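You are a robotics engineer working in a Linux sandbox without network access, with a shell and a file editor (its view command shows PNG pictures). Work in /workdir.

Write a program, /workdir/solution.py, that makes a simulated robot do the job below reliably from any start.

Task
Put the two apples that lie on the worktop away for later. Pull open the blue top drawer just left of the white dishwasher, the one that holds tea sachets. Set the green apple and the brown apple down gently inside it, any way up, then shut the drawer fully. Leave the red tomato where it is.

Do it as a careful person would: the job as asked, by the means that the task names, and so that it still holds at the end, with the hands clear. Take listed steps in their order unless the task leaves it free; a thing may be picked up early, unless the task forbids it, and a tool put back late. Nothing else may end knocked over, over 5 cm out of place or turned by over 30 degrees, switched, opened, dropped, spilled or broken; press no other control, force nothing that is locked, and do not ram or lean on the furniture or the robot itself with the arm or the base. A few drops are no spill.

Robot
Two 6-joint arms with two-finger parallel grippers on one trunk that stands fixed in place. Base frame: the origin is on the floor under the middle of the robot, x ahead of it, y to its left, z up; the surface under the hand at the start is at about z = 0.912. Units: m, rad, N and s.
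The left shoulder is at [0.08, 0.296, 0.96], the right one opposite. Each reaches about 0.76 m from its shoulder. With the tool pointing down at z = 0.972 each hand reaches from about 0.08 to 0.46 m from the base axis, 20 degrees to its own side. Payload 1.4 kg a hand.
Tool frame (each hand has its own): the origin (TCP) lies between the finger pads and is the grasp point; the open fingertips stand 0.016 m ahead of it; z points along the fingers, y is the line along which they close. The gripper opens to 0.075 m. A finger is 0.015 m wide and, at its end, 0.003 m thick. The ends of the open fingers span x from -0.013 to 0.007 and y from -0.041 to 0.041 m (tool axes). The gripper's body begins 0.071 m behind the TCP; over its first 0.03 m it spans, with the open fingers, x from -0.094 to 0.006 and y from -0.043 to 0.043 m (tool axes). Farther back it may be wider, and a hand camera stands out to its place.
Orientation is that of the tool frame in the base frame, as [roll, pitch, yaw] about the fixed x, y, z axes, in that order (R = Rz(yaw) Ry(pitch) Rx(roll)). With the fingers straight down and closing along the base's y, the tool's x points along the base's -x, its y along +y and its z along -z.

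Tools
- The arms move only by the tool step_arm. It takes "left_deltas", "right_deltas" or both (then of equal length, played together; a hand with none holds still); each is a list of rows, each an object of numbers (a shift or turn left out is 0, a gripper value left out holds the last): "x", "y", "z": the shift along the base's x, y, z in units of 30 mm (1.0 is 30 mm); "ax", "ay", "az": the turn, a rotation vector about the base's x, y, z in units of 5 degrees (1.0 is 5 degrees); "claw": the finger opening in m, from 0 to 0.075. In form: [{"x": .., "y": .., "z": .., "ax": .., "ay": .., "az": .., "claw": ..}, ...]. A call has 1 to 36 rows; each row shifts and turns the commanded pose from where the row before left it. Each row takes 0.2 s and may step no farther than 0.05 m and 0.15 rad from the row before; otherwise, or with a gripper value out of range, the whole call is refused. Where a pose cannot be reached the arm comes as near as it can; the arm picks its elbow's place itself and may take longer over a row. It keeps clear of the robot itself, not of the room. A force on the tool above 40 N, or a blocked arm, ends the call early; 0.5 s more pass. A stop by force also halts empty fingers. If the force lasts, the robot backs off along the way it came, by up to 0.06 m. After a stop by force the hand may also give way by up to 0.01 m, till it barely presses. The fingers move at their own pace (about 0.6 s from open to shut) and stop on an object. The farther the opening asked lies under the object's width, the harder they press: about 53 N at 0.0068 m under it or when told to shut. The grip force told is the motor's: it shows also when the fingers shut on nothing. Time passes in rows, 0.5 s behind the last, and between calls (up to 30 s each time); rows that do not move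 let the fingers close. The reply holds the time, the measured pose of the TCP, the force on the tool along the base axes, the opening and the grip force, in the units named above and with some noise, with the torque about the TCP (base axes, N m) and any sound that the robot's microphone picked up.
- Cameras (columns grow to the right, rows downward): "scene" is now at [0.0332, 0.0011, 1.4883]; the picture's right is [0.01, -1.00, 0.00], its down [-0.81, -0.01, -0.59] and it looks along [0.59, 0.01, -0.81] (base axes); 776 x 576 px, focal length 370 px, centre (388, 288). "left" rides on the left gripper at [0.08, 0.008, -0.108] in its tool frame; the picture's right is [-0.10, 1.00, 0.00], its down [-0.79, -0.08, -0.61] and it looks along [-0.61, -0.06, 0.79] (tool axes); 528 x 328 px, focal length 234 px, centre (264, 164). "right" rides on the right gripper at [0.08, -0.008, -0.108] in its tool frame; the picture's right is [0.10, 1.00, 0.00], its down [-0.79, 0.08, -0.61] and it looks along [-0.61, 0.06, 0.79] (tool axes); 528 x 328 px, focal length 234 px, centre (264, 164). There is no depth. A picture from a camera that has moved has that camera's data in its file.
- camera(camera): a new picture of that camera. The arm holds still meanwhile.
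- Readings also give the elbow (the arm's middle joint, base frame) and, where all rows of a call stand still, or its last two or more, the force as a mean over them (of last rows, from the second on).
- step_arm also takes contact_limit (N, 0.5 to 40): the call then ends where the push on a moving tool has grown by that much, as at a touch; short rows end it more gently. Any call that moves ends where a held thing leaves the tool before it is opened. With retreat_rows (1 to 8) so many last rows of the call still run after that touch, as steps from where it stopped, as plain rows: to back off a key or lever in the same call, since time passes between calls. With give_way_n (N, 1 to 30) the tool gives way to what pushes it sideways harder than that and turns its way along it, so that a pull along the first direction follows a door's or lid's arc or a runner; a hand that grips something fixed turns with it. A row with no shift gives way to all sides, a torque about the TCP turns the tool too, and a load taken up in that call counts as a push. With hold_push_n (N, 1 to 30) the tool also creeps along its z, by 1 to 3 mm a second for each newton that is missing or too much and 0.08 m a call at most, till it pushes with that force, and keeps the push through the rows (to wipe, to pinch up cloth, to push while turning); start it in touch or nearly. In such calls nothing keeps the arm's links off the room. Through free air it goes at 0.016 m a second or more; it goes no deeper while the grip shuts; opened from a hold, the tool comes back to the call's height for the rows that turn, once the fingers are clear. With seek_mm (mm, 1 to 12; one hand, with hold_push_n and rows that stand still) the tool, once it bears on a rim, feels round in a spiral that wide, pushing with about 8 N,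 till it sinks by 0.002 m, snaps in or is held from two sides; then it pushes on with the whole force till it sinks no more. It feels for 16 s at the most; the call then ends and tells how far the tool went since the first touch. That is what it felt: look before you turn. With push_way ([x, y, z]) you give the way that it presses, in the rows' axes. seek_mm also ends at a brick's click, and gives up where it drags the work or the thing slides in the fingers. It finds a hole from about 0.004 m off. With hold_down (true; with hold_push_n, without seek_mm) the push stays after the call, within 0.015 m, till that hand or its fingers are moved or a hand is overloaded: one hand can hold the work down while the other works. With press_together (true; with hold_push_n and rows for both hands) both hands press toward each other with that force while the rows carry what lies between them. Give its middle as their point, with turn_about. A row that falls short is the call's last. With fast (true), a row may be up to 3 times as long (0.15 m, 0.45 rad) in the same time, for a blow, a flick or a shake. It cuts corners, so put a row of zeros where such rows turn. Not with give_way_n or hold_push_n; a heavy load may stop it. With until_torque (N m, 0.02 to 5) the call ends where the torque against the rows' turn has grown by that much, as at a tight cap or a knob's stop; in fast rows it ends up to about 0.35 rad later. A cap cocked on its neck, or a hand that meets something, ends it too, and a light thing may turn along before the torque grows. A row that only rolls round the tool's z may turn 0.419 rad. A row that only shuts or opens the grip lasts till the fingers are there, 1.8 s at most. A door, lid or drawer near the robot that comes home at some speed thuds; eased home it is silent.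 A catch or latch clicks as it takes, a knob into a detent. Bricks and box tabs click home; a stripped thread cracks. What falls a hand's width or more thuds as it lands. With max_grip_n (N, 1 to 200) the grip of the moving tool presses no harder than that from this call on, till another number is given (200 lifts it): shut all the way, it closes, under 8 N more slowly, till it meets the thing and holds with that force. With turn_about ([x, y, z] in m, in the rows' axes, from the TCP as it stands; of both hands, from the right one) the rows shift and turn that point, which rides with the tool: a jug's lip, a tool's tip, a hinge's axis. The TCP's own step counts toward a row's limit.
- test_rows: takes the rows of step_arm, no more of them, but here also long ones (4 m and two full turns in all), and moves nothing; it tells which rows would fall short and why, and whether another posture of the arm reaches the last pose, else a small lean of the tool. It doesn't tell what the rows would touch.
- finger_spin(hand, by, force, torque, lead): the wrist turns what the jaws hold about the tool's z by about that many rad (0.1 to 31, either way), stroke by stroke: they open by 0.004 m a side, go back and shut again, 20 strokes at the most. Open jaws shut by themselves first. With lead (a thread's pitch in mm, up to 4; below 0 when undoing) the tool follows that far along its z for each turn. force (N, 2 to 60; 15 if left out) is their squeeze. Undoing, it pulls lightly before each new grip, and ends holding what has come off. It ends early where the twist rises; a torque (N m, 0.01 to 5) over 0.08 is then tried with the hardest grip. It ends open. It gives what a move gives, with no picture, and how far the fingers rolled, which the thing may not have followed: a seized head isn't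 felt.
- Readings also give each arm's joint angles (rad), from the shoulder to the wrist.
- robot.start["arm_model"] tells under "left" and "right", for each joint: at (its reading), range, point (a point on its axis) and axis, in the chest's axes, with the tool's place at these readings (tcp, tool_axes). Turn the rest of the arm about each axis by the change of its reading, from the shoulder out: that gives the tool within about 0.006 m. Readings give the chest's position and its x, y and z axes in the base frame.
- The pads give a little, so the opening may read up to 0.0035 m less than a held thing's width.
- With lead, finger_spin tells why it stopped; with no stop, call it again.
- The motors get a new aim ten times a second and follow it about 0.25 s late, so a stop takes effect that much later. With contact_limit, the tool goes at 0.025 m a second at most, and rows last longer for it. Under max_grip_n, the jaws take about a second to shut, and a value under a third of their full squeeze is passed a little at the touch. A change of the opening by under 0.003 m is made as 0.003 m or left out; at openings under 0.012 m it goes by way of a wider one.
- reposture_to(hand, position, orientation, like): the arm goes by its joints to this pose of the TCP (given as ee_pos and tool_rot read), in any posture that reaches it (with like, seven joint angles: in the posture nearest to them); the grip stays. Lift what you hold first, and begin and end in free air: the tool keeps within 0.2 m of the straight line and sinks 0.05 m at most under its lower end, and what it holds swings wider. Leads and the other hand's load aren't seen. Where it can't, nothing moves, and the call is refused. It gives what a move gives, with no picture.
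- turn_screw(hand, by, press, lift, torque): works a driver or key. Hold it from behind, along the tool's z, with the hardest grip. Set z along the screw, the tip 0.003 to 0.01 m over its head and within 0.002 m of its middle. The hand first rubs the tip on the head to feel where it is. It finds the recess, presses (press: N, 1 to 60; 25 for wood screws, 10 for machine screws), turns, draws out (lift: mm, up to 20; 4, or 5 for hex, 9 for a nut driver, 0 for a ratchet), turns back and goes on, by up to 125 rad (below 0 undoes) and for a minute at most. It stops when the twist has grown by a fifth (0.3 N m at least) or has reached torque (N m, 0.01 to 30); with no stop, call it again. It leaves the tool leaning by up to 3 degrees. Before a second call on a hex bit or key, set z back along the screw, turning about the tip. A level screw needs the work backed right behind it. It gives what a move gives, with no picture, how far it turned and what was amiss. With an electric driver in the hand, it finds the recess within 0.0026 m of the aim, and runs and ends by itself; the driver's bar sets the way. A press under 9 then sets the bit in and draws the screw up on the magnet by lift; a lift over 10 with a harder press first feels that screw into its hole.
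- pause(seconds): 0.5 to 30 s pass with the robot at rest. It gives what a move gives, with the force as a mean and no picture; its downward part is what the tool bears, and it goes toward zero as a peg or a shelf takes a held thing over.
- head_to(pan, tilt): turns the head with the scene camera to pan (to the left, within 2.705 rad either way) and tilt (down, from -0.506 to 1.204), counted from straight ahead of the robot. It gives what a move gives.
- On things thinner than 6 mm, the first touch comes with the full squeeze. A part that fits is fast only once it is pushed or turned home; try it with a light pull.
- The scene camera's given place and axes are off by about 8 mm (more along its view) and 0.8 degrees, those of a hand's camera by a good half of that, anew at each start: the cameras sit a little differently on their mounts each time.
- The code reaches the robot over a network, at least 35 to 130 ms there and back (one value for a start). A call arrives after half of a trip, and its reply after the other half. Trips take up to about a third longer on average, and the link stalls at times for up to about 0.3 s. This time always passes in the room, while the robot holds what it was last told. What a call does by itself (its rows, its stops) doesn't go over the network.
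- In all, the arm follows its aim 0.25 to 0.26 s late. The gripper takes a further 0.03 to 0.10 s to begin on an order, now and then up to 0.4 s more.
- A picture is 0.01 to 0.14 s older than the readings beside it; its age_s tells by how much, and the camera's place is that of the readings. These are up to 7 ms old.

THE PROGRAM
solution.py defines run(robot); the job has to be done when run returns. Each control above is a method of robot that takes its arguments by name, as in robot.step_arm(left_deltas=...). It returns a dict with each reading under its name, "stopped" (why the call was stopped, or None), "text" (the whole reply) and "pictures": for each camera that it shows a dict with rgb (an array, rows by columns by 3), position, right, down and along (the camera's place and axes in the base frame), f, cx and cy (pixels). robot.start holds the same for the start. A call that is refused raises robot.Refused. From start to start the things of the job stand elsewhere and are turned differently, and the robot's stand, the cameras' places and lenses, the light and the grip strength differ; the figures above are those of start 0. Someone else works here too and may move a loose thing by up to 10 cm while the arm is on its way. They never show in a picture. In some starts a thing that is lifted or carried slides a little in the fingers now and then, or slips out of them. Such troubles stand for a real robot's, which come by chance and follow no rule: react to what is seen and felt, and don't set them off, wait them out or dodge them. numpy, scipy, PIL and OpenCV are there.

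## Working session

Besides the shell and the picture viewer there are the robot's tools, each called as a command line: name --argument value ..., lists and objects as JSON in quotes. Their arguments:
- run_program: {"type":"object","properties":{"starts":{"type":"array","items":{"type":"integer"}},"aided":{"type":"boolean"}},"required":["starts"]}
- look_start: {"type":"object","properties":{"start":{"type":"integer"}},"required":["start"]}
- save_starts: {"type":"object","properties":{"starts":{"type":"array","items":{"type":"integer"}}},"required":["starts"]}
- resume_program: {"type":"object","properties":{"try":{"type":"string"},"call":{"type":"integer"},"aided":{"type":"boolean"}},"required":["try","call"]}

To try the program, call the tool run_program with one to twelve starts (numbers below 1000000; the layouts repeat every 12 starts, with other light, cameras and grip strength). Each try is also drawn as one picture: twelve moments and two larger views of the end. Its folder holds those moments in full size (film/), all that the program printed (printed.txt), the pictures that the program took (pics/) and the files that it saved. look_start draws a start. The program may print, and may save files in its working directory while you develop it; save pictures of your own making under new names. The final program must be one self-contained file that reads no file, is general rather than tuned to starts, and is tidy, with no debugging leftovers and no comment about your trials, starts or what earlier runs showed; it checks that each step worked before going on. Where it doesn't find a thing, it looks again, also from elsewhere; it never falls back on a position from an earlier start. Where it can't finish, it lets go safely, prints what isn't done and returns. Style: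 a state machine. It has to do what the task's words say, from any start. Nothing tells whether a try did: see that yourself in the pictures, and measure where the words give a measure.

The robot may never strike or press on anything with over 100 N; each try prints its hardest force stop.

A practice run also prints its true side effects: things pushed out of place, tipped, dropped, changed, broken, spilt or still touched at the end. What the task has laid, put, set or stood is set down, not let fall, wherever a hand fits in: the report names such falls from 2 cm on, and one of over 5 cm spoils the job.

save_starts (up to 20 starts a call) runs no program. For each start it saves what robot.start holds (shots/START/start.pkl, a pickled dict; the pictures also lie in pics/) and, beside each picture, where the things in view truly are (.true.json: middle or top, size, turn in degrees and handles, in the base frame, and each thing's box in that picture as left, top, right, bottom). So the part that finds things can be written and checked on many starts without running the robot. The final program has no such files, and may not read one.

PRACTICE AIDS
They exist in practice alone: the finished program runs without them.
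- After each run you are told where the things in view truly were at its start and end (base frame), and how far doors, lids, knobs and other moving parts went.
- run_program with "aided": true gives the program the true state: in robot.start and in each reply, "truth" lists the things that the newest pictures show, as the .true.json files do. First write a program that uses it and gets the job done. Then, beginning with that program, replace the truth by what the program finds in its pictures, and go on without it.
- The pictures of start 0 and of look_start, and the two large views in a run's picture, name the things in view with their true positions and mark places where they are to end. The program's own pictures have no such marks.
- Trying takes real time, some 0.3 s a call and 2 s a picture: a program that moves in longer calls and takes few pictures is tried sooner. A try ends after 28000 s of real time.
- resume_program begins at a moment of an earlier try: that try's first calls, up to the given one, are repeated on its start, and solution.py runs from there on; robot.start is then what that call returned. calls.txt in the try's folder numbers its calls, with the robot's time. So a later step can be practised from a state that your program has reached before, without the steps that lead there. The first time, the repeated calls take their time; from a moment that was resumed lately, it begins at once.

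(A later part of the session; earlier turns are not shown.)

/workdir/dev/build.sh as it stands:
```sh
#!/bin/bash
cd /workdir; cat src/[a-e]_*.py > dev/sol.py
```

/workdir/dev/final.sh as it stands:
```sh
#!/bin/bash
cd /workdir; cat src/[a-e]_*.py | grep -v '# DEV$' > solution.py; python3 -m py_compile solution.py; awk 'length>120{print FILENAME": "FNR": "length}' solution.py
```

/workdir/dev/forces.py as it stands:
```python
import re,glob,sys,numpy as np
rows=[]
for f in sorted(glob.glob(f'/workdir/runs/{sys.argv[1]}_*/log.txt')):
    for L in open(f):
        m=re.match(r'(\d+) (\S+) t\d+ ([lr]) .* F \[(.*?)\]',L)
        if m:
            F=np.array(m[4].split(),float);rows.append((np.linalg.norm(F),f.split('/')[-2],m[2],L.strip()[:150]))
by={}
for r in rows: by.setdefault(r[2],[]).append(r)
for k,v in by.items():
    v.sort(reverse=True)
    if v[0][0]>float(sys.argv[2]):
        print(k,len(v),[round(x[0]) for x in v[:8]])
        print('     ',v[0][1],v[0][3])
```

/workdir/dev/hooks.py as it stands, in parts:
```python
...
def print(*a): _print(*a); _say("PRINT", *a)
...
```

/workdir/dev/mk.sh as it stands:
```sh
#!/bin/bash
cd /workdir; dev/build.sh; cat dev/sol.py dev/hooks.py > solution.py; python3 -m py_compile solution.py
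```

```bash
cd /workdir && cat > dev/slips.py <<'E'
import cv2,numpy as np
sets={'252013':['056','061','066','083','138','143','147'],'288052':['055','071','077'],'300065':['053','066','088','093','108']}
tiles=[]
for s,ns in sets.items():
    for n in ns:
        im=cv2.imread(f'/workdir/runs/034_start{s}/pics/{n}_scene.png');im=(255*(im/255.)**0.75).astype('u1')
        im=cv2.resize(im[110:500,120:740],(320,201),interpolation=cv2.INTER_AREA);cv2.putText(im,s+' '+n,(4,16),0,0.5,(0,255,255),2);tiles.append(im)
cv2.imwrite('/workdir/dev/m1.png',np.vstack([np.hstack(tiles[i:i+5]) for i in range(0,15,5)]))
E
python3 dev/slips.py; dev/mk.sh; cat dev/hooks.py | head -60
```

```text
# ======================= development logging (not part of the final program) =======================
import pickle as _pickle, time as _time, sys as _sys, traceback as _tb
np.set_printoptions(precision=4, suppress=True, linewidth=200)
_LOG = open("log.txt", "w"); _PICS = []; _JOB = [None]
_print = print
def _say(*a): _print(" ".join(map(str, a)).replace("np.float64", "").replace("np.float32", "").replace("array", ""), file=_LOG, flush=True)
def print(*a): _print(*a); _say("PRINT", *a)
class _Spy:
    def __init__(s, r): s.r = r; s.start = r.start; s.Refused = r.Refused; s.n = 0; s.last = r.start
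    def __getattr__(s, name):
        f = getattr(s.r, name)
        def call(**kw):
            out = f(**kw); s.n += 1; j = _JOB[0]; k = j.kitchen
            fr = _sys._getframe(1); names = []
            while fr and len(names) < 3:
                if fr.f_locals.get("self") is j: names.append(fr.f_code.co_name)
                fr = fr.f_back
            tag = f"{s.n} {'<'.join(names[:-1] if names[-1:]==['run'] else names)}"
            if name == "camera":
                tr = {t["name"]: t for t in out.get("truth", [])}
                _PICS.append(dict(n=s.n, tag=tag, camera=kw["camera"], shot=out["pictures"][kw["camera"]], truth=tr, readings={a: b for a, b in s.last.items() if a not in ("pictures", "truth")},
                                  kitchen=k and (k.origin, k.heading), mounting=dict(j.rig.mounting), opening=j.opening, fruit=dict(j.fruit), offset=np.array(j.handle_offset), errors={h: a.errors for h, a in j.rig.arms.items()}))
                _say(tag, "camera", kw["camera"], k and [(n[:6], k.from_base(np.array(t["centre"])).round(3).tolist()) for n, t in tr.items() if "apple" in n or n == "toaster drawer"])
            else:
                for h in HANDS:
                    rows = kw.get(h + "_deltas")
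                    if rows:
                        d = np.array([[r.get(a, 0) for a in "xyz"] for r in rows]).sum(0) * 0.03
                        p = np.array(out[h + "_ee_pos"]); dp = p - s.last[h + "_ee_pos"]
                        p = j.rig.arms[h].pose(Arm(h).joints_for(p, Rotation.from_euler("xyz", out[h + "_tool_rot"]).as_matrix())[0])[0]
                        _say(tag, f"t{out['t']:.0f}", h[0], len(rows), "at", k.from_base(p), "cmd", (d @ k.axes * 1000).round(1), "got", (dp @ k.axes * 1000).round(1), "F", (np.array(out[h + "_contact_force"]) @ k.axes).round(0),
                             "w", out[h + "_width"], out[h + "_grip_force"], {a: b for a, b in kw.items() if "deltas" not in a} or "", out["stopped"] or "", out.get("sound") or "")
                if name != "test_rows": s.last = out
            return out
        return call
def _watch(name, show):
    f = globals()[name]
    def g(*a, **kw):
        t = _time.process_time(); out = f(*a, **kw); _say("   ", name, show(out, *a), f"{_time.process_time() - t:.1f}s"); return out
    globals()[name] = g
_kb = lambda v: None if v is None else _JOB[0].kitchen.from_base(v)
_watch("find_kitchen", lambda o, *a: (o[0].origin, np.degrees(o[0].heading), o[2]))
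_watch("hand_mounting", lambda o, *a: (o[0][:3] * 1000, o[1]))
_watch("fruit_on_worktop", lambda o, *a: {n: _kb(v) for n, v in o.items()})
_watch("apple_near", lambda o, *a: (_kb(o), None if o is None else (o - _JOB[0].rig.pose(_JOB[0].hand)[0]) @ _JOB[0].rig.pose(_JOB[0].hand)[1], getattr(apple_near, "score", "")))
_watch("front_seen", lambda o, *a: (None if o is None else ((o[0] @ a[2][1] * 1000).round(1), np.degrees(o[1] @ a[2][1]).round(1)), front_seen.score))
_cal = Rig.calibrate
def _calibrate(rig, hand, landmark, seen, known, spread):
    out = _cal(rig, hand, landmark, seen, known, spread); m = lambda v: (np.reshape(v - known, (-1, 3)).mean(0) @ _JOB[0].kitchen.axes * 1000).round()
    _say("    calibrate", hand, m(seen), "->", m(out), np.degrees(rig.arms[hand].errors[:6]).round(1), (rig.arms[hand].errors[6:] * 1000).round(), spread); return out
_pull = Pull.__init__
def _pull_init(s, space):
    t = _time.process_time(); _pull(s, space); _say("    Pull", s.hand, round(s.length, 2), s.side, s.hold, np.degrees([s.tilts[0], s.tilts[-1], s.slants[0], s.slants[-1]]).round(), f"{_time.process_time() - t:.1f}s")
Pull.__init__ = _pull_init
Rig.calibrate = _calibrate
_watch("drawer_gap", lambda o, *a: (o, getattr(drawer_gap, "score", "")))
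_watch("apples_in_drawer", lambda o, *a: ({n: _kb(v) for n, v in o.items()}, getattr(apples_in_drawer, "score", "")))
_watch("drawer_opening", lambda o, *a: (o, _JOB[0].opening))
```

View /workdir/dev/m1.png

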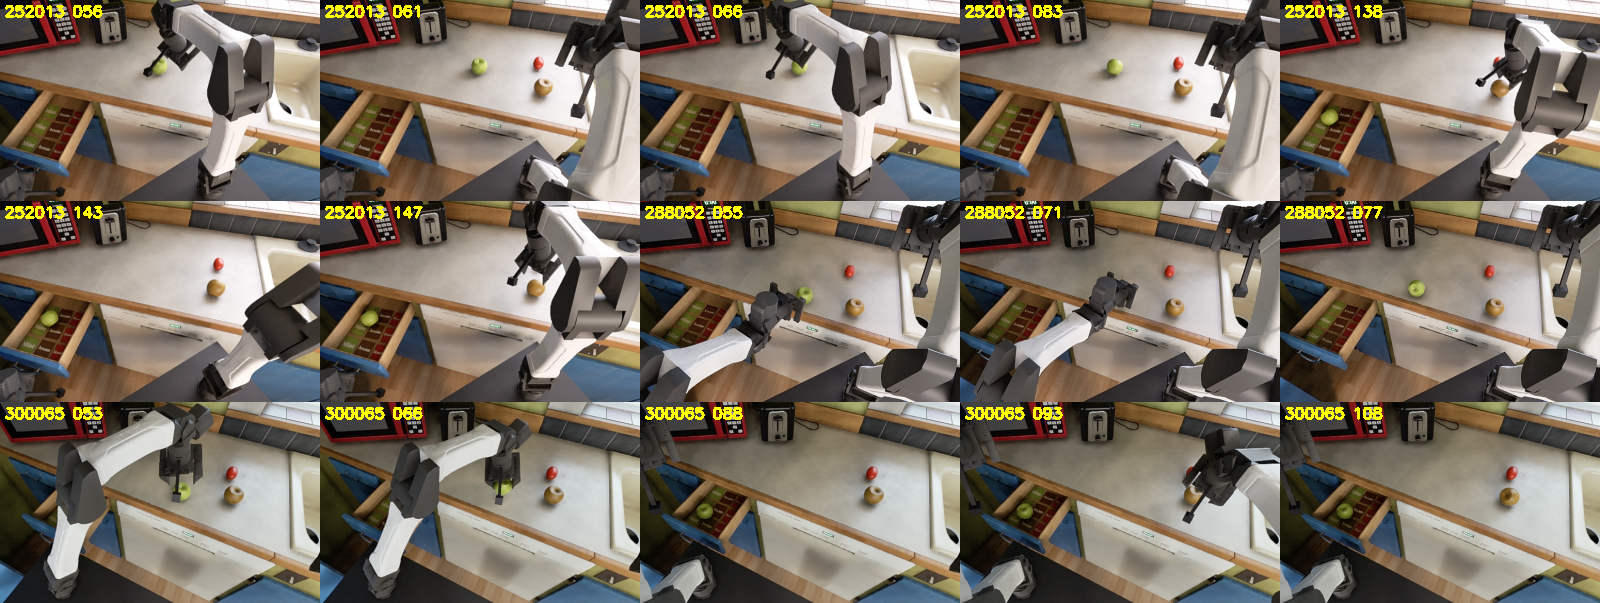

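run_program --starts '[324091]'

```text
start 324091: the program ran to its end; ended at 179 s after 131 calls; force stops 0; side effects: none; picture: runs/035_start324091/film.png
truly, at the start (base frame, m): toaster drawer middle [0.811, -0.109, 0.771], slid to 0.0 (shut 0.0, open 0.34); greening apple middle [0.589, -0.235, 0.94], turned 106.0 degrees; russet apple middle [0.414, -0.491, 0.94], turned -72.0 degrees; dishwasher start button middle [0.229, -0.413, 0.806], slid to -0.0 (shut 0.0, open 0.002); dishwasher cancel button middle [0.275, -0.367, 0.806], slid to -0.0 (shut 0.0, open 0.002); dishwasher quick button middle [0.332, -0.31, 0.806], slid to -0.0 (shut 0.0, open 0.002); dishwasher normal button middle [0.36, -0.282, 0.806], slid to -0.0 (shut 0.0, open 0.002); dishwasher heavy button middle [0.388, -0.254, 0.806], slid to -0.0 (shut 0.0, open 0.002); plum tomato middle [0.619, -0.521, 0.932], turned -134.0 degrees
truly, at the end (base frame, m): toaster drawer middle [0.811, -0.109, 0.771], slid to 0.0 (shut 0.0, open 0.34); dishwasher heavy button middle [0.388, -0.254, 0.806], slid to -0.0 (shut 0.0, open 0.002)
truly, parts that move: toaster drawer slides from 0 (shut) to 340 (open) mm: 0 at the start, 0 to 278.5 on the way, 0 at the end; dishwasher start button slides from 0 (shut) to 2 (open) mm: -0 at the start, -0 to -0 on the way, -0 at the end; dishwasher cancel button slides from 0 (shut) to 2 (open) mm: -0 at the start, -0 to -0 on the way, -0 at the end; dishwasher quick button slides from 0 (shut) to 2 (open) mm: -0 at the start, -0 to -0 on the way, -0 at the end; dishwasher normal button slides from 0 (shut) to 2 (open) mm: -0 at the start, -0 to -0 on the way, -0 at the end; dishwasher heavy button slides from 0 (shut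) to 2 (open) mm: -0 at the start, -0 to -0 on the way, -0 at the end; disposer switch turns from -24 (shut) to 24 (open) degrees: -24 at the start, -24 to -24 on the way, -24 at the end; small pull-out board slides from 0 (shut) to 300 (open) mm: 0 at the start, 0 to 0 on the way, 0 at the end
done: both apples are in the shut drawer
```

```bash
cd /workdir && dev/final.sh && cmp solution.py dev/final_v32.py && echo restored; python3 dev/forces.py 035 20; grep -E "^[0-9]+ (lower|release|set_down|take_handle|let_go|slide)" runs/035_start324091/log.txt | sed -E 's/ +/ /g' | cut -c1-150 | grep -E "lower|release" 
```

```text
restored
slide<push_drawer 14 [25, 23, 15, 13, 12, 11, 9, 8]
      035_start324091 125 slide<push_drawer t171 l 1 at [-0.0001 -0.0237  0.7799] cmd [4. 0. 0.] got [ 0.4  0.1 -0.4] F [-21.  -8.  12.] w 0.0082 52.0
67 lower<set_down t85 r 1 at [-0.0503 -0.0396 0.7876] cmd [-0.1 -0. -5. ] got [-0.1 0.1 -5.5] F [ 0. 7. -2.] w 0.0637 29.7 
68 lower<set_down t86 r 1 at [-0.0498 -0.0375 0.7866] cmd [-0.1 -0. -5. ] got [ 0.5 2.2 -1.1] F [ -2. -10. 1.] w 0.0637 29.3 
69 lower<set_down t87 r 1 at [-0.0498 -0.0381 0.7815] cmd [-0.1 -0. -5. ] got [-0.1 -0.7 -5.1] F [-1. -6. 1.] w 0.0637 29.4 
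70 lower<set_down t87 r 1 at [-0.0496 -0.0365 0.7815] cmd [-0.1 -0. -5. ] got [0.2 1.6 0. ] F [-2. -8. 2.] w 0.0637 29.4 
71 lower<set_down t88 r 1 at [-0.0491 -0.0328 0.782 ] cmd [-0.1 -0. -5. ] got [0.6 3.8 0.3] F [-0. -1. 2.] w 0.0637 28.9 
72 lower<set_down t89 r 1 at [-0.0488 -0.0316 0.7816] cmd [-0.1 -0. -5. ] got [ 0.3 1.3 -0.4] F [-3. -8. 3.] w 0.0637 29.5 
73 release<set_down t90 r 1 at [-0.0487 -0.0316 0.7822] cmd [0.1 0. 8. ] got [ 0.1 -0. 0.6] F [-2. -7. 1.] w 0.0637 29.4 
74 release<set_down t91 r 1 at [-0.0495 -0.0314 0.7825] cmd [0. 0. 0.] got [-0.8 0.1 0.3] F [-0. 1. -1.] w 0.0746 0.0 
102 lower<set_down t140 r 1 at [-0.1538 -0.0471 0.7811] cmd [-0.1 -0. -5. ] got [-0.8 2.3 -4.4] F [-1. -9. 0.] w 0.0634 28.1 
103 lower<set_down t140 r 1 at [-0.1534 -0.0458 0.7785] cmd [-0.1 -0. -5. ] got [ 0.4 1.3 -2.6] F [-0. -2. -0.] w 0.0634 28.4 
104 lower<set_down t141 r 1 at [-0.1529 -0.0435 0.7782] cmd [-0.1 -0. -5. ] got [ 0.5 2.3 -0.4] F [ 0. -3. 1.] w 0.0634 28.2 
105 lower<set_down t142 r 1 at [-0.1533 -0.0422 0.7772] cmd [-0.1 -0. -5. ] got [-0.4 1.3 -1. ] F [ -1. -11. 3.] w 0.0634 28.4 
106 release<set_down t143 r 1 at [-0.153 -0.0421 0.7782] cmd [0.1 0. 8. ] got [0.3 0.1 0.9] F [-1. -4. 0.] w 0.0634 28.4 
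107 release<set_down t144 r 1 at [-0.1531 -0.0412 0.7798] cmd [0. 0. 0.] got [-0.1 0.9 1.6] F [ 1. -1. 0.] w 0.075 0.1 
```

```bash
cd /workdir && cat > solution.py <<'E'
def run(robot):
    s = robot.start
    print({k: s.get(k) for k in ("t", "stopped", "left_contact_force", "right_contact_force", "right_ee_pos")})
E
paste <(awk '{if(NR>1)printf "%s %.1f\n",$1,$2-p; p=$2}' runs/034_start324091/calls.txt) <(awk '{if(NR>1)printf "%s %.1f\n",$1,$2-p; p=$2}' runs/035_start324091/calls.txt) | sed -n '19,30p;62,78p;98,132p' | tr '\t\n' '/;'
```

```text
20 2.0/20 1.6;21 0.7/21 0.7;22 0.8/22 1.4;23 0.8/23 0.8;24 1.3/24 0.7;25 0.8/25 0.8;26 0.7/26 0.7;27 0.8/27 1.0;28 0.8/28 1.5;29 1.0/29 1.6;30 1.6/30 1.6;31 1.5/31 1.5;63 0.1/63 0.0;64 3.3/64 3.5;65 0.8/65 0.8;66 1.2/66 1.2;67 0.7/67 0.8;68 0.8/68 0.9;69 0.8/69 0.7;70 0.7/70 0.8;71 0.8/71 0.8;72 0.7/72 0.7;73 0.8/73 0.8;74 1.4/74 1.3;75 0.9/75 1.0;76 2.1/76 1.9;77 1.9/77 1.9;78 7.0/78 7.5;79 0.1/79 0.0;99 0.1/99 0.0;100 3.4/100 3.6;101 1.2/101 1.2;102 0.7/102 0.7;103 0.8/103 0.8;104 0.7/104 0.8;105 0.8/105 0.7;106 0.8/106 0.8;107 0.7/107 1.4;108 1.0/108 0.9;109 0.9/109 1.8;110 1.8/110 1.9;111 2.0/111 8.1;112 6.8/112 0.1;113 0.1/113 2.2;114 2.1/114 1.6;115 1.5/115 1.5;116 1.6/116 1.6;117 1.6/117 1.0;118 1.0/118 1.1;119 1.2/119 0.8;120 1.0/120 0.8;121 0.7/121 0.7;122 0.8/122 0.8;123 0.7/123 0.7;124 0.8/124 0.9;125 0.7/125 0.7;126 0.8/126 0.8;127 0.8/127 0.9;128 0.8/128 1.8;129 0.8/129 0.9;130 1.8/130 3.3;131 3.7/131 0.2;132 0.1/;
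```

resume_program --try "034_start324091" --call 106

```text
start 324091: the program ran to its end; ended at 148 s after 0 calls; force stops 0; side effects: russet apple a1 is still touched; toaster drawer is still touched; picture: runs/036_start324091/film.png
truly, at the start (base frame, m): toaster drawer middle [0.811, -0.109, 0.771], slid to 0.0 (shut 0.0, open 0.34); greening apple middle [0.589, -0.235, 0.94], turned 106.0 degrees; russet apple middle [0.414, -0.491, 0.94], turned -72.0 degrees; dishwasher start button middle [0.229, -0.413, 0.806], slid to -0.0 (shut 0.0, open 0.002); dishwasher cancel button middle [0.275, -0.367, 0.806], slid to -0.0 (shut 0.0, open 0.002); dishwasher quick button middle [0.332, -0.31, 0.806], slid to -0.0 (shut 0.0, open 0.002); dishwasher normal button middle [0.36, -0.282, 0.806], slid to -0.0 (shut 0.0, open 0.002); dishwasher heavy button middle [0.388, -0.254, 0.806], slid to -0.0 (shut 0.0, open 0.002); plum tomato middle [0.619, -0.521, 0.932], turned -134.0 degrees
truly, at the end (base frame, m): toaster drawer middle [0.614, 0.089, 0.771], slid to 0.2798 (shut 0.0, open 0.34); greening apple middle [0.602, 0.056, 0.779], turned 148.0 degrees; russet apple middle [0.527, 0.112, 0.781], turned 45.0 degrees; tea sachet middle [0.484, 0.117, 0.749], turned -132.0 degrees; tea sachet middle [0.54, 0.059, 0.75], turned -131.0 degrees; tea sachet middle [0.535, 0.168, 0.749], turned -135.0 degrees; tea sachet middle [0.584, 0.22, 0.749], turned -134.0 degrees; tea sachet middle [0.643, 0.16, 0.749], turned -137.0 degrees; pull-out pantry middle [0.52, 0.597, 0.806], slid to 0.0 (shut 0.0, open 0.5); toaster cupboard door middle [0.686, 0.016, 0.409], turned to 0.0 degrees (shut 0.0, open 90.0); small pull-out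 board middle [0.845, -0.143, 0.858], slid to 0.0 (shut 0.0, open 0.3)
truly, parts that move: toaster drawer slides from 0 (shut) to 340 (open) mm: 0 at the start, 0 to 279.8 on the way, 279.8 at the end; dishwasher start button slides from 0 (shut) to 2 (open) mm: -0 at the start, -0 to -0 on the way, -0 at the end; dishwasher cancel button slides from 0 (shut) to 2 (open) mm: -0 at the start, -0 to -0 on the way, -0 at the end; dishwasher quick button slides from 0 (shut) to 2 (open) mm: -0 at the start, -0 to -0 on the way, -0 at the end; dishwasher normal button slides from 0 (shut) to 2 (open) mm: -0 at the start, -0 to -0 on the way, -0 at the end; dishwasher heavy button slides from 0 (shut) to 2 (open) mm: -0 at the start, -0 to -0 on the way, -0 at the end; small pull-out board slides from 0 (shut) to 300 (open) mm: 0 at the start, 0 to 0 on the way, 0 at the end; microwave zero key slides from 0 (shut) to 2 (open) mm: -0 at the start, -0 to -0 on the way, -0 at the end
{'t': 147.9, 'stopped': None, 'left_contact_force': [-0.2, 1.1, 0.7], 'right_contact_force': [-1.2, -0.3, 1.9], 'right_ee_pos': [0.5264, 0.1122, 0.7787]}
```

resume_program --try "034_start324091" --call 128

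```text
start 324091: the program ran to its end; ended at 177 s after 0 calls; force stops 1, the hardest at 40 N; side effects: none; picture: runs/037_start324091/film.png
truly, at the start (base frame, m): toaster drawer middle [0.811, -0.109, 0.771], slid to 0.0 (shut 0.0, open 0.34); greening apple middle [0.589, -0.235, 0.94], turned 106.0 degrees; russet apple middle [0.414, -0.491, 0.94], turned -72.0 degrees; dishwasher start button middle [0.229, -0.413, 0.806], slid to -0.0 (shut 0.0, open 0.002); dishwasher cancel button middle [0.275, -0.367, 0.806], slid to -0.0 (shut 0.0, open 0.002); dishwasher quick button middle [0.332, -0.31, 0.806], slid to -0.0 (shut 0.0, open 0.002); dishwasher normal button middle [0.36, -0.282, 0.806], slid to -0.0 (shut 0.0, open 0.002); dishwasher heavy button middle [0.388, -0.254, 0.806], slid to -0.0 (shut 0.0, open 0.002); plum tomato middle [0.619, -0.521, 0.932], turned -134.0 degrees
truly, at the end (base frame, m): toaster drawer middle [0.811, -0.109, 0.771], slid to 0.0 (shut 0.0, open 0.34); small pull-out board middle [0.845, -0.143, 0.858], slid to 0.0 (shut 0.0, open 0.3); microwave stop key middle [0.908, -0.082, 0.963], slid to -0.0 (shut 0.0, open 0.002); microwave start key middle [0.899, -0.124, 0.963], slid to -0.0 (shut 0.0, open 0.002); microwave zero key middle [0.903, -0.103, 0.985], slid to -0.0 (shut 0.0, open 0.002); microwave seven key middle [0.908, -0.082, 1.008], slid to -0.0 (shut 0.0, open 0.002); microwave eight key middle [0.903, -0.103, 1.008], slid to -0.0 (shut 0.0, open 0.002); toaster cupboard door middle [0.686, 0.016, 0.409], turned to 0.0 degrees (shut 0.0, open 90.0); microwave nine key middle [0.899, -0.124, 1.008], slid to -0.0 (shut 0.0, open 0.002); microwave four key middle [0.908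, -0.082, 1.03], slid to -0.0 (shut 0.0, open 0.002); microwave five key middle [0.903, -0.103, 1.03], slid to -0.0 (shut 0.0, open 0.002); dishwasher heavy button middle [0.388, -0.254, 0.806], slid to -0.0 (shut 0.0, open 0.002); browning dial middle [0.8, -0.279, 0.954], turned to 90.0 degrees (shut 0.0, open 180.0); microwave six key middle [0.899, -0.124, 1.03], slid to -0.0 (shut 0.0, open 0.002); microwave one key middle [0.908, -0.082, 1.053], slid to -0.0 (shut 0.0, open 0.002); microwave drawer middle [1.035, 0.116, 0.77], slid to 0.0 (shut 0.0, open 0.32)
truly, parts that move: toaster drawer slides from 0 (shut) to 340 (open) mm: 0 at the start, 0 to 279.8 on the way, 0 at the end; dishwasher start button slides from 0 (shut) to 2 (open) mm: -0 at the start, -0 to -0 on the way, -0 at the end; dishwasher cancel button slides from 0 (shut) to 2 (open) mm: -0 at the start, -0 to -0 on the way, -0 at the end; dishwasher quick button slides from 0 (shut) to 2 (open) mm: -0 at the start, -0 to -0 on the way, -0 at the end; dishwasher normal button slides from 0 (shut) to 2 (open) mm: -0 at the start, -0 to -0 on the way, -0 at the end; dishwasher heavy button slides from 0 (shut) to 2 (open) mm: -0 at the start, -0 to -0 on the way, -0 at the end; pull-out pantry slides from 0 (shut) to 500 (open) mm: 0 at the start, 0 to 0 on the way, 0 at the end; toaster cupboard door turns from 0 (shut) to 90 (open) degrees: 0 at the start, 0 to 0 on the way, 0 at the end
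{'t': 177.3, 'stopped': 'stopped in row 1 (left hand): the force on the tool passed its limit at 40 N (the readings are from after the stop); the commanded pose is now the measured one', 'left_contact_force': [4.0, -1.7, -0.4], 'right_contact_force': [0.4, -0.3, 0.1], 'right_ee_pos': [0.2721, -0.5172, 1.2057]}
```

```bash
cd /workdir && dev/final.sh && cmp solution.py dev/final_v32.py && cmp solution.py runs/034_start240000/solution.py && echo restored; cat runs/032_*/printed.txt runs/034_*/printed.txt | sed -E 's/stopped in row [0-9]+ \((left|right) hand\)//; s/(green|brown) apple/apple/; s/(left|right) arm/arm/' | sort | uniq -c
```

```text
restored
      1 carry: the apple is not in the fingers
      3 carry: the arm was stopped: : the held thing left the tool; the commanded pose is now the measured one
     24 done: both apples are in the shut drawer
      6 pick: the apple has been moved
      3 pick: the apple is not where it was
      2 pick: the arm was stopped: : the held thing left the tool; the commanded pose is now the measured one
      6 pick: there is no longer room for that grip on the apple
```

run_program --starts '[480004]'

```text
start 480004: the program ran to its end; ended at 370 s after 243 calls; force stops 0; side effects: none; picture: runs/038_start480004/film.png
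truly, at the start (base frame, m): toaster drawer middle [0.811, -0.109, 0.771], slid to 0.0 (shut 0.0, open 0.34); greening apple middle [0.421, -0.318, 0.94], turned 143.0 degrees; russet apple middle [0.297, -0.461, 0.94], turned 59.0 degrees; dishwasher start button middle [0.229, -0.413, 0.806], slid to -0.0 (shut 0.0, open 0.002); dishwasher cancel button middle [0.275, -0.367, 0.806], slid to -0.0 (shut 0.0, open 0.002); plum tomato middle [0.473, -0.583, 0.932], turned -134.0 degrees; dishwasher quick button middle [0.332, -0.31, 0.806], slid to -0.0 (shut 0.0, open 0.002); dishwasher normal button middle [0.36, -0.282, 0.806], slid to -0.0 (shut 0.0, open 0.002); dishwasher heavy button middle [0.388, -0.254, 0.806], slid to -0.0 (shut 0.0, open 0.002)
truly, at the end (base frame, m): toaster drawer middle [0.811, -0.109, 0.771], slid to 0.0001 (shut 0.0, open 0.34); greening apple middle [0.863, -0.127, 0.781], turned -179.0 degrees; plum tomato middle [0.473, -0.583, 0.932], turned -134.0 degrees; dishwasher heavy button middle [0.388, -0.254, 0.806], slid to -0.0 (shut 0.0, open 0.002); dishwasher start button middle [0.229, -0.413, 0.806], slid to -0.0 (shut 0.0, open 0.002); dishwasher cancel button middle [0.275, -0.367, 0.806], slid to -0.0 (shut 0.0, open 0.002)
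truly, parts that move: toaster drawer slides from 0 (shut) to 340 (open) mm: 0 at the start, 0 to 278.4 on the way, 0.1 at the end; dishwasher start button slides from 0 (shut) to 2 (open) mm: -0 at the start, -0 to -0 on the way, -0 at the end; dishwasher cancel button slides from 0 (shut) to 2 (open) mm: -0 at the start, -0 to -0 on the way, -0 at the end; dishwasher quick button slides from 0 (shut) to 2 (open) mm: -0 at the start, -0 to -0 on the way, -0 at the end; dishwasher normal button slides from 0 (shut) to 2 (open) mm: -0 at the start, -0 to -0 on the way, -0 at the end; dishwasher heavy button slides from 0 (shut) to 2 (open) mm: -0 at the start, -0 to -0 on the way, -0 at the end; disposer switch turns from -24 (shut) to 24 (open) degrees: -24 at the start, -24 to -24 on the way, -24 at the end; small pull-out board slides from 0 (shut) to 300 (open) mm: 0 at the start, 0 to 0 on the way, 0 at the end
pick: the green apple is not where it was
pick: the green apple is not where it was
pick: the green apple is not where it was
pick: the green apple is not where it was
pick: the green apple is not where it was
pick: the green apple is not where it was
pick: the green apple is not where it was
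done: both apples are in the shut drawer
```

```bash
cd /workdir && grep -E "left the tool|not in the fingers" runs/032_*/printed.txt runs/034_*/printed.txt | cut -c1-130; echo; grep -lE "moved|not where|no longer room" runs/032_*/printed.txt runs/034_*/printed.txt | wc -l
```

```text
runs/032_start120010/printed.txt:carry: the left arm was stopped: stopped in row 9 (left hand): the held thing left the tool; the 
runs/032_start120010/printed.txt:carry: the brown apple is not in the fingers
runs/034_start252013/printed.txt:pick: the right arm was stopped: stopped in row 3 (right hand): the held thing left the tool; the
runs/034_start252013/printed.txt:carry: the right arm was stopped: stopped in row 1 (right hand): the held thing left the tool; th
runs/034_start288052/printed.txt:carry: the left arm was stopped: stopped in row 9 (left hand): the held thing left the tool; the 
runs/034_start300065/printed.txt:pick: the right arm was stopped: stopped in row 2 (right hand): the held thing left the tool; the

9
```

```bash
cd /workdir && cmp solution.py dev/final_v32.py && echo final-in-place; ls runs/038_start480004/pics/*.png | xargs -n1 basename | tr '\n' ' '
```

```text
final-in-place
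000_left.png 000_right.png 000_scene.png 002_scene.png 004_scene.png 006_scene.png 012_scene.png 017_left.png 023_left.png 040_scene.png 047_scene.png 057_scene.png 058_left.png 061_left.png 065_left.png 070_scene.png 075_scene.png 076_left.png 078_left.png 083_left.png 088_scene.png 093_scene.png 094_left.png 097_left.png 100_left.png 106_scene.png 111_scene.png 112_left.png 114_left.png 116_left.png 121_scene.png 126_scene.png 127_left.png 129_left.png 131_left.png 136_scene.png 140_scene.png 141_left.png 143_left.png 145_left.png 150_scene.png 154_scene.png 155_left.png 158_left.png 160_left.png 165_scene.png 169_scene.png 170_left.png 172_left.png 175_left.png 181_left.png 182_scene.png 186_left.png 205_scene.png 209_scene.png 210_right.png 212_right.png 214_right.png 219_right.png 220_scene.png 224_right.png 243_scene.png 273_scene.png 
```

View /workdir/runs/038_start480004/film.png

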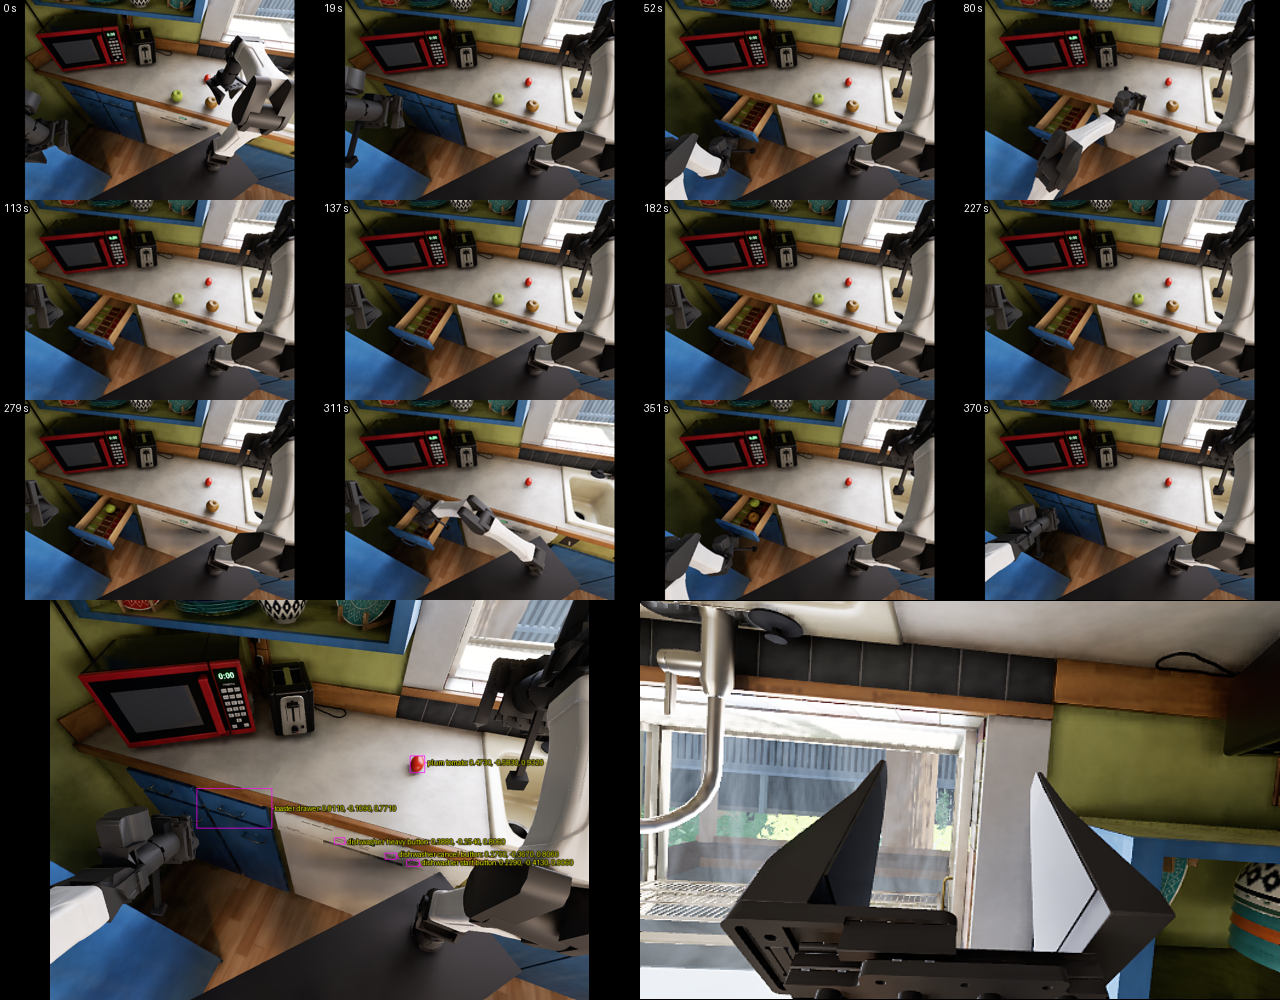

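```bash
cd /workdir && python3 - <<'E'
import cv2,numpy as np
ns=['058','061','065','083','100','116','131','145','175']
t=[]
for n in ns:
    im=cv2.imread(f'runs/038_start480004/pics/{n}_left.png');cv2.putText(im,n,(4,18),0,0.6,(0,255,255),2);t.append(im)
cv2.imwrite('dev/m1.png',np.vstack([np.hstack(t[i:i+3]) for i in (0,3,6)]))
E
sed -n 1,190p src/c_things.py; ls dev
```

```text
# ------------------------------------------------------------------- a hand camera's mounting error

# The two outline curves of a finger as its hand's camera sees them (tool frame, y counted from the pad).
FINGER_OUTLINE = (
    ((-0.0092, 0.0, 0.012), (-0.0156, 0.0, 0.005), (-0.0249, 0.0, -0.008), (-0.0325, 0.0, -0.02)),
    ((0.006, 0.0023, 0.012), (0.006, 0.0042, 0.002), (0.006, 0.0068, -0.012), (0.006, 0.0125, -0.026)),
)


def finger_curves(width):
    """The four outline curves of a hand's fingers in its tool frame."""
    curves = np.array([np.vstack([line(a, b, 6)[:-1] for a, b in zip(corners, corners[1:])])
                       for corners in FINGER_OUTLINE]) + [0, width / 2, 0]
    return np.vstack([curves, curves * [1, -1, 1]])


def hand_mounting(picture, tcp, axes, width):
    """Fits a hand camera's mounting error to the outline of the fingers; also gives the share that fits."""
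    curves = tcp + finger_curves(width) @ axes.T
    image = picture.colours()
    across = np.arange(-0.009, 0.0091, 0.001)
    shifts = np.stack(grid(across, across, np.arange(-0.012, 0.0121, 0.003)), -1)
    pixels = picture.project(curves - (shifts @ picture.axes.T)[:, None, None])
    rise = rise_across(image, pixels, curve_normals(pixels))
    error = np.concatenate([shifts[np.tanh(rise / 0.3).mean((1, 2)).argmax()], np.zeros(3)])
    for reach in (3, 2):
        pixels = picture.project(curves, error)
        normals = curve_normals(pixels).reshape(-1, 2)
        found, rise = steepest(image, pixels.reshape(-1, 2), normals, reach)
        good = rise > 0.1

        def misfit(values):
            return ((picture.project(curves.reshape(-1, 3), values) - found) * normals).sum(-1)[good]

        error = least_squares(lambda v: np.concatenate([tolerant(misfit(v) * 4 / reach), 2.5 * v / MOUNTING_SPREAD]),
                              error, x_scale=0.01, max_nfev=25).x
    return error, (abs(misfit(error)) < 0.8).sum() / len(good)


# ------------------------------------------------------------------------------------- finding fruit

APPLES = ("green apple", "brown apple")
TOMATO = "tomato"
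# For each fruit: the range of its log(red / green) against the worktop's, its radius and its middle's height.
FRUIT = {
    "green apple": (-0.45, 0.03, APPLE_RADIUS, APPLE_MIDDLE),
    "brown apple": (0.08, 0.6, APPLE_RADIUS, APPLE_MIDDLE),
    TOMATO: (0.7, 4.0, 0.025, 0.021),
}
BARE_WORKTOP = (0.036, 0.59, -0.79, 0.25)
USUAL_WORKTOP_COLOUR = np.array([125.0, 117.0, 104.0])


def in_view(picture, kitchen, points):
    """Which points lie in the picture and are not hidden by the worktop's edge, as from a camera below it."""
    eye, places = kitchen.from_base(picture.position), kitchen.from_base(points)
    part = (WORKTOP_EDGE - eye[0]) / (places[..., 0] - eye[0] + 1e-9)
    sunk = (part > 0) & (part < 1) & (eye[2] + part * (places[..., 2] - eye[2]) < WORKTOP + 0.004)
    return picture.inside(picture.project(points)) & ~sunk


def balanced(picture, kitchen):
    """The picture's colours divided by the colour of the bare worktop."""
    d, l = grid(np.arange(0.06, 0.5, 0.015), np.arange(-0.75, -0.05, 0.015))
    points = kitchen.to_base(np.stack([d, l, WORKTOP + 0 * d], -1))
    points = points[picture.shows(points)]
    if len(points) < 200 or picture.position[2] < WORKTOP + 0.05:
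        return (picture.rgb + 6) / USUAL_WORKTOP_COLOUR
    seen = sample(picture.rgb, picture.project(points)) + 6
    hue = np.median(seen / seen.mean(-1, keepdims=True), 0)
    return (picture.rgb + 6) / (hue * np.median(seen.mean(-1)))


def fruit_likeness(colours, name):
    """1 where a pixel has the fruit's colour, 0 where it has not."""
    red, green, blue = np.moveaxis(np.log(colours), -1, 0)
    low, high = FRUIT[name][:2]
    hue = np.clip(np.minimum(red - green - low, high - red + green) / 0.08 + 0.5, 0, 1)
    return hue * np.clip(((red + green) / 2 - blue - 0.2) / 0.2, 0, 1)


def rim_points(picture, middles, radius, count):
    """Points round the outlines that balls with these middles have in the picture."""
    ways = middles - picture.position
    far = norm(ways, axis=-1, keepdims=True)
    first = unit(np.cross(picture.axes[:, 1], ways))
    second = np.cross(unit(ways), first)
    angles = np.arange(count)[:, None] * 2 * np.pi / count
    rim = np.cos(angles) * first[..., None, :] + np.sin(angles) * second[..., None, :]
    return middles[..., None, :] + rim * (radius / np.sqrt(1 - (radius / far) ** 2))[..., None]


def mean_on_circle(picture, image, middles, radius, count):
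    pixels = picture.project(rim_points(picture, middles, radius, count))
    return (sample(image, pixels) * picture.inside(pixels, 0)).mean(-1)


def disc_mean(picture, image, middles, radius):
    return (mean_on_circle(picture, image, middles, 0.4 * radius, 6)
            + 2 * mean_on_circle(picture, image, middles, 0.8 * radius, 12)) / 3


def outline_strength(picture, image, middles):
    """How much of an apple's outline (up to 1) shows as an edge round each of the middles."""
    pixels = picture.project(rim_points(picture, middles, APPLE_RADIUS, 24))
    rise = rise_across(image, pixels, unit(pixels.mean(-2, keepdims=True) - pixels))
    return np.tanh(rise / 0.25).mean(-1)


def colour_contrasts(colours):
    red, green, blue = np.moveaxis(np.log(colours + 0.05), -1, 0)
    return np.stack([red - green, (red + green) / 2 - blue, 0.4 * green], -1)


def fit_outline(picture, kitchen, image, start, spread):
    """Fits an apple to the outline within about `spread` of `start`; also gives the share of the outline that fits.

    An apple is a ball but for its flat top, which is left out."""
    middle = start
    for part in (0.2, 0.1, 0.06):
        rim = rim_points(picture, middle, APPLE_RADIUS, 72)
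        pixels = picture.project(rim[(rim[:, 2] < middle[2] + 0.023) & in_view(picture, kitchen, rim)])
        if len(pixels) < 15:
            return start, 0.0
        inward = picture.project(middle) - pixels
        size = norm(inward, axis=-1).mean()
        found, rise = steepest(image, pixels, unit(inward), max(part * size, 2))
        rays = picture.ray(found[rise > 0.06])

        def misfit(place):
            return norm(np.cross(place - picture.position, rays), axis=-1) - APPLE_RADIUS

        middle = least_squares(lambda v: np.append(tolerant(misfit(v) / (0.012 * part)), (v - start) / spread),
                               middle, x_scale=0.01, max_nfev=25).x
    return middle, (abs(misfit(middle)) < max(0.0012, APPLE_RADIUS / size)).sum() / len(pixels)


def fruit_on_worktop(picture, kitchen):
    """The middles (base frame) of the fruit that a picture from above shows on the worktop."""
    colours = balanced(picture, kitchen)
    rays = picture.ray(np.stack(np.meshgrid(*map(np.arange, picture.size)), -1))
    far = (WORKTOP - picture.position[2]) / np.minimum(rays[..., 2:], -1e-3)
    ground = kitchen.from_base(picture.position + far * rays)
    bare = box_distance(ground, BARE_WORKTOP + (0.0, 2.0)) < 0
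    d, l = grid(np.arange(0.02, 0.52, 0.006), np.arange(-0.8, 0.1, 0.006))
    found = {}
    for name, (_, _, radius, height) in FRUIT.items():
        middles = np.stack([d, l, WORKTOP + height + 0 * d], -1)
        free = np.min([box_distance(middles, FURNITURE[part]) for part in ("microwave", "toaster")], 0) > 0.025
        middles, likeness = kitchen.to_base(middles[free]), fruit_likeness(colours, name) * bare
        score = (disc_mean(picture, likeness, middles, radius)
                 - mean_on_circle(picture, likeness, middles, 1.2 * radius, 16))
        if score.max() > 0.5:
            middle = middles[score.argmax()]
            if name in APPLES:
                middle = fit_outline(picture, kitchen, colour_contrasts(colours), middle, [0.03, 0.03, 0.0003])[0]
            found[name] = middle
    return found


def apples_in_drawer(picture, opening, first_picture, first_opening, kitchen):
    """The middles of the apples that have come into the drawer since the first picture of it."""
    d, l = grid(np.arange(INSIDE_FRONT - opening + 0.026, 0.03, 0.003), np.arange(-0.081, 0.082, 0.003))
    if not len(d):
        return {}
    middles = kitchen.to_base(np.stack([d, l, INSIDE_FLOOR + APPLE_MIDDLE + 0 * d], -1))
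    corners = kitchen.to_base(np.stack(grid([0.05, 0.3], [-0.1, 0.1], [INSIDE_FLOOR]), -1))
    warp = cv2.getPerspectiveTransform(np.float32(first_picture.project(corners - first_opening * kitchen.inward)),
                                       np.float32(picture.project(corners - opening * kitchen.inward)))
    image = picture.colours()
    change = image - cv2.warpPerspective(first_picture.colours(), warp, image.shape[1::-1])
    change -= np.median(change, (0, 1))
    shadow = np.minimum(change.mean(-1, keepdims=True), 0)
    change = np.clip((norm(change - shadow, axis=-1) - 0.15) / 0.25, 0, 1)
    colours, outline = balanced(picture, kitchen), outline_strength(picture, image, middles)
    found = {}
    apples_in_drawer.score = []  # DEV
    for name in APPLES:
        likeness = change * fruit_likeness(colours, name)
        score = outline * (disc_mean(picture, likeness, middles, APPLE_RADIUS)
                           - 0.7 * mean_on_circle(picture, likeness, middles, 1.25 * APPLE_RADIUS, 16))
        apples_in_drawer.score.append(round(float(score.max()), 2))  # DEV
        if score.max() > 0.5:
            found[name] = middles[score.argmax()]
    return found


def apple_near(picture, kitchen, name, expected, reach):
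ap.pkl
av.py
av2.py
avg.py
blind.py
bs.py
build.sh
chk.png
chk.py
e.py
final.sh
final_v27.py
final_v32.py
fitedges.py
flex.py
forces.py
fx.py
fx2.py
fx3.py
hf.py
hm.py
hooks.py
hp.pkl
hp.py
hv.py
jo.py
keep_dev1.py
keep_v25.py
kin.py
lp.py
m1.png
m2.png
m7.png
mk.sh
mont.py
sfm.pkl
sfm.py
slips.py
sm.py
sol.py
t.py
t10.py
t11.py
t12.py
t13.py
t14.py
t15.py
t16.py
t17.py
t18.py
t2.py
t20.py
t3.py
t4.py
t5.py
t6.py
t7.py
t8.py
t9.py
tk.py
touch.py
util.py
v.py
x.py
xbase.py
```

View /workdir/dev/m1.png

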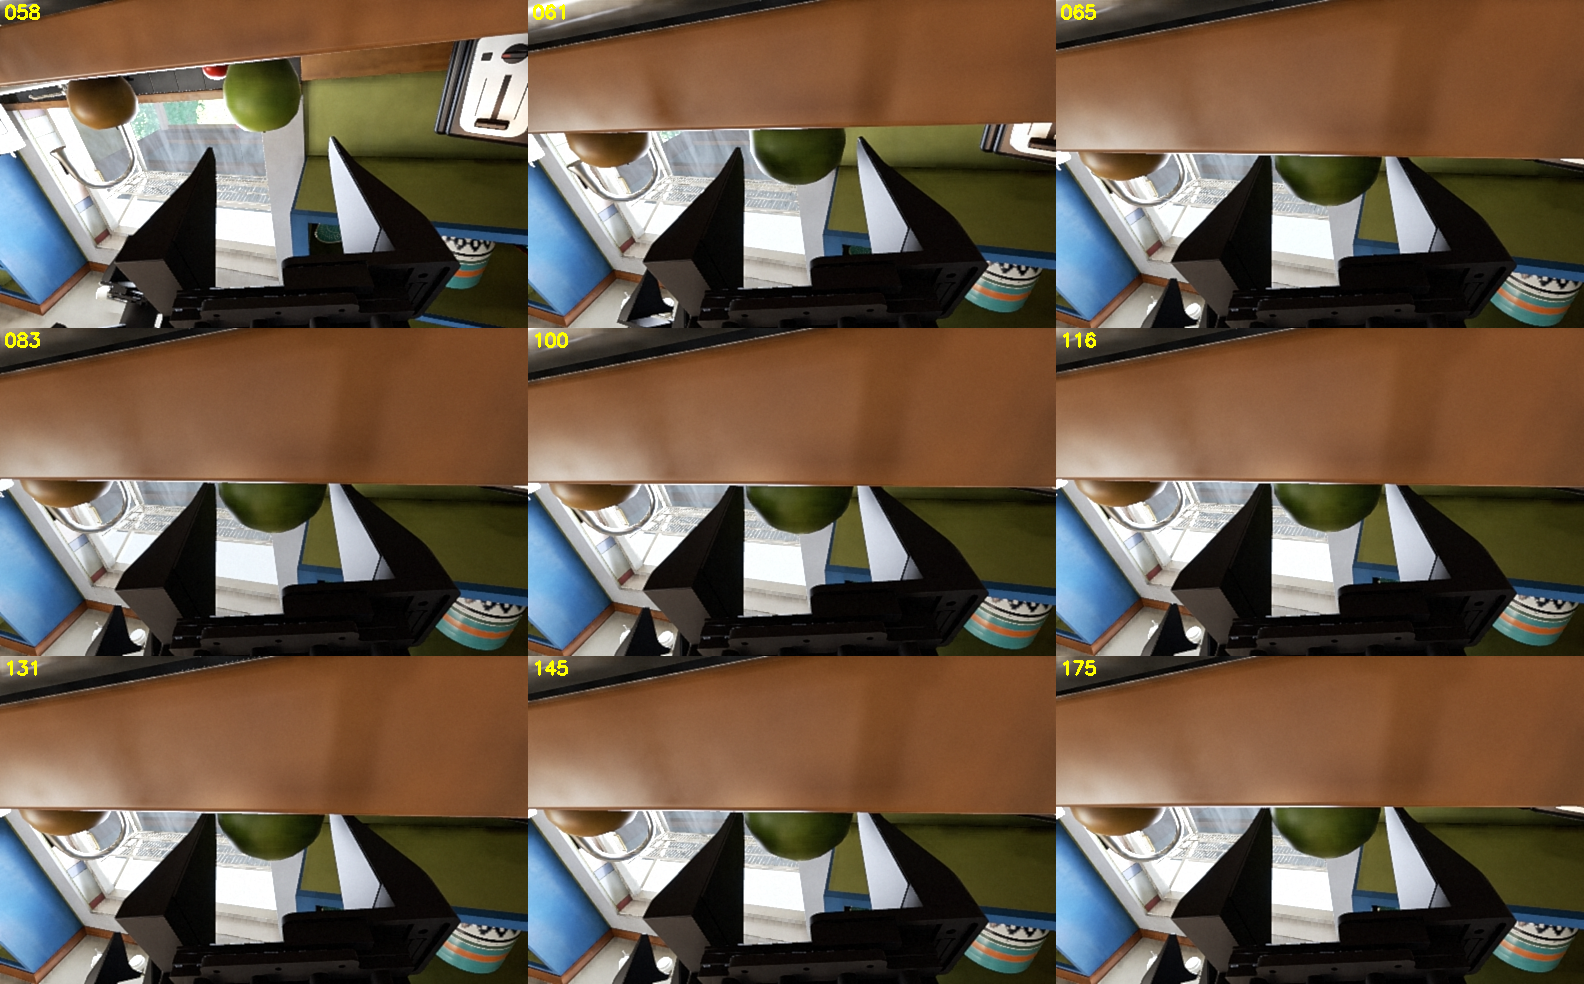

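```bash
cd /workdir && cp solution.py dev/final_v32.py && sed -n 60,100p dev/hooks.py; cat dev/build.sh; sed -n '/^def pick_merits/,/^def corner_joints/p' src/d_plan.py | head -150; grep -n "def stand_offs" -A12 src/d_plan.py; dev/mk.sh
```

```text
_watch("drawer_opening", lambda o, *a: (o, _JOB[0].opening))
_watch("drawer_spot", lambda o, *a: (a[0].arm.hand, _kb(o[0]), round(o[1], 3)))
_watch("relay_spot", lambda o, *a: (a[0].arm.hand, _kb(o[0]), round(o[1], 3)))
_watch("route", lambda o, *a: None if o is None else (o[-1].round(2), round(float(a[0].clearance(o, *a[3:]).min()), 3), (_kb(a[0].arm.pose(o[np.linspace(0, len(o) - 1, 6).astype(int)])[0]) * 1000).round().astype(int).tolist() if len(a) > 4 else ""))
def run(robot):
    job = _JOB[0] = Job(_Spy(robot))
    try:
        job.run()
    except Exception:
        _say(_tb.format_exc()); print(_tb.format_exc()[-600:])
    finally:
        _pickle.dump(_PICS, open("pics.pkl", "wb"))
#!/bin/bash
cd /workdir; cat src/[a-e]_*.py > dev/sol.py
def pick_merits(space, middle, axes=None):
    axes = apple_grips(space.arm, middle) if axes is None else axes
    backs = stand_offs(axes)[:2] + [0, 0.035 * lifting_way(axes)]
    return axes, space.merit(middle - axes @ HELD, axes, backs, OPEN, spare=0.012, resting=True)


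def put_merits(space, middle, held=HELD):
    axes = apple_grips(space.arm, middle)
    backs = [part * hover_length(middle) * lifting_way(axes) for part in (0, 0.3, 1)]
    return axes, space.merit(middle - axes @ held, axes, backs, OPEN, held=held, resting=True)


def tilt_between(first, second):
    """By how much an apple taken with each of the first tool axes is tilted at each of the second."""
    return np.arccos(np.clip(first[:, 2] @ second[:, 2].T, -1, 1))


def drawer_spot(space, opening, last, held=HELD):
    """The best place for an apple in the drawer and its merit; unless it is the last, room is left for another."""
    d, l = grid(np.arange(INSIDE_FRONT - opening + 0.05, -0.02, 0.02), np.arange(-0.06, 0.061, 0.02))
    spots = space.kitchen.to_base(np.stack([d, l, INSIDE_FLOOR + APPLE_MIDDLE + 0 * d], -1))
    if not len(spots):
        return None, -np.inf
    merits = np.array([put_merits(space, spot, held)[1].max() for spot in spots])
    if last:
        return spots[merits.argmax()], merits.max()
    apart = norm(spots - spots[:, None], axis=-1)
    pairs = np.minimum(np.minimum(merits, merits[:, None]), apart - 2 * APPLE_RADIUS - 0.015)
    first, second = np.unravel_index((pairs + 0.1 * (merits + merits[:, None])).argmax(), pairs.shape)
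    farther = max(first, second, key=lambda k: norm(spots[k] - space.arm.mount))
    return spots[farther], pairs[first, second]


def corner_joints(space, start, goal, held):
191:def stand_offs(axes):
192-    """Where the hand stops to look on its way to an apple, counted from where it grips."""
193-    return [0.015 * UP - 0.085 * axes[..., 2], -0.045 * axes[..., 2], -0.022 * axes[..., 2]]
194-
195-
196-def pick_merits(space, middle, axes=None):
197-    axes = apple_grips(space.arm, middle) if axes is None else axes
198-    backs = stand_offs(axes)[:2] + [0, 0.035 * lifting_way(axes)]
199-    return axes, space.merit(middle - axes @ HELD, axes, backs, OPEN, spare=0.012, resting=True)
200-
201-
202-def put_merits(space, middle, held=HELD):
203-    axes = apple_grips(space.arm, middle)
```

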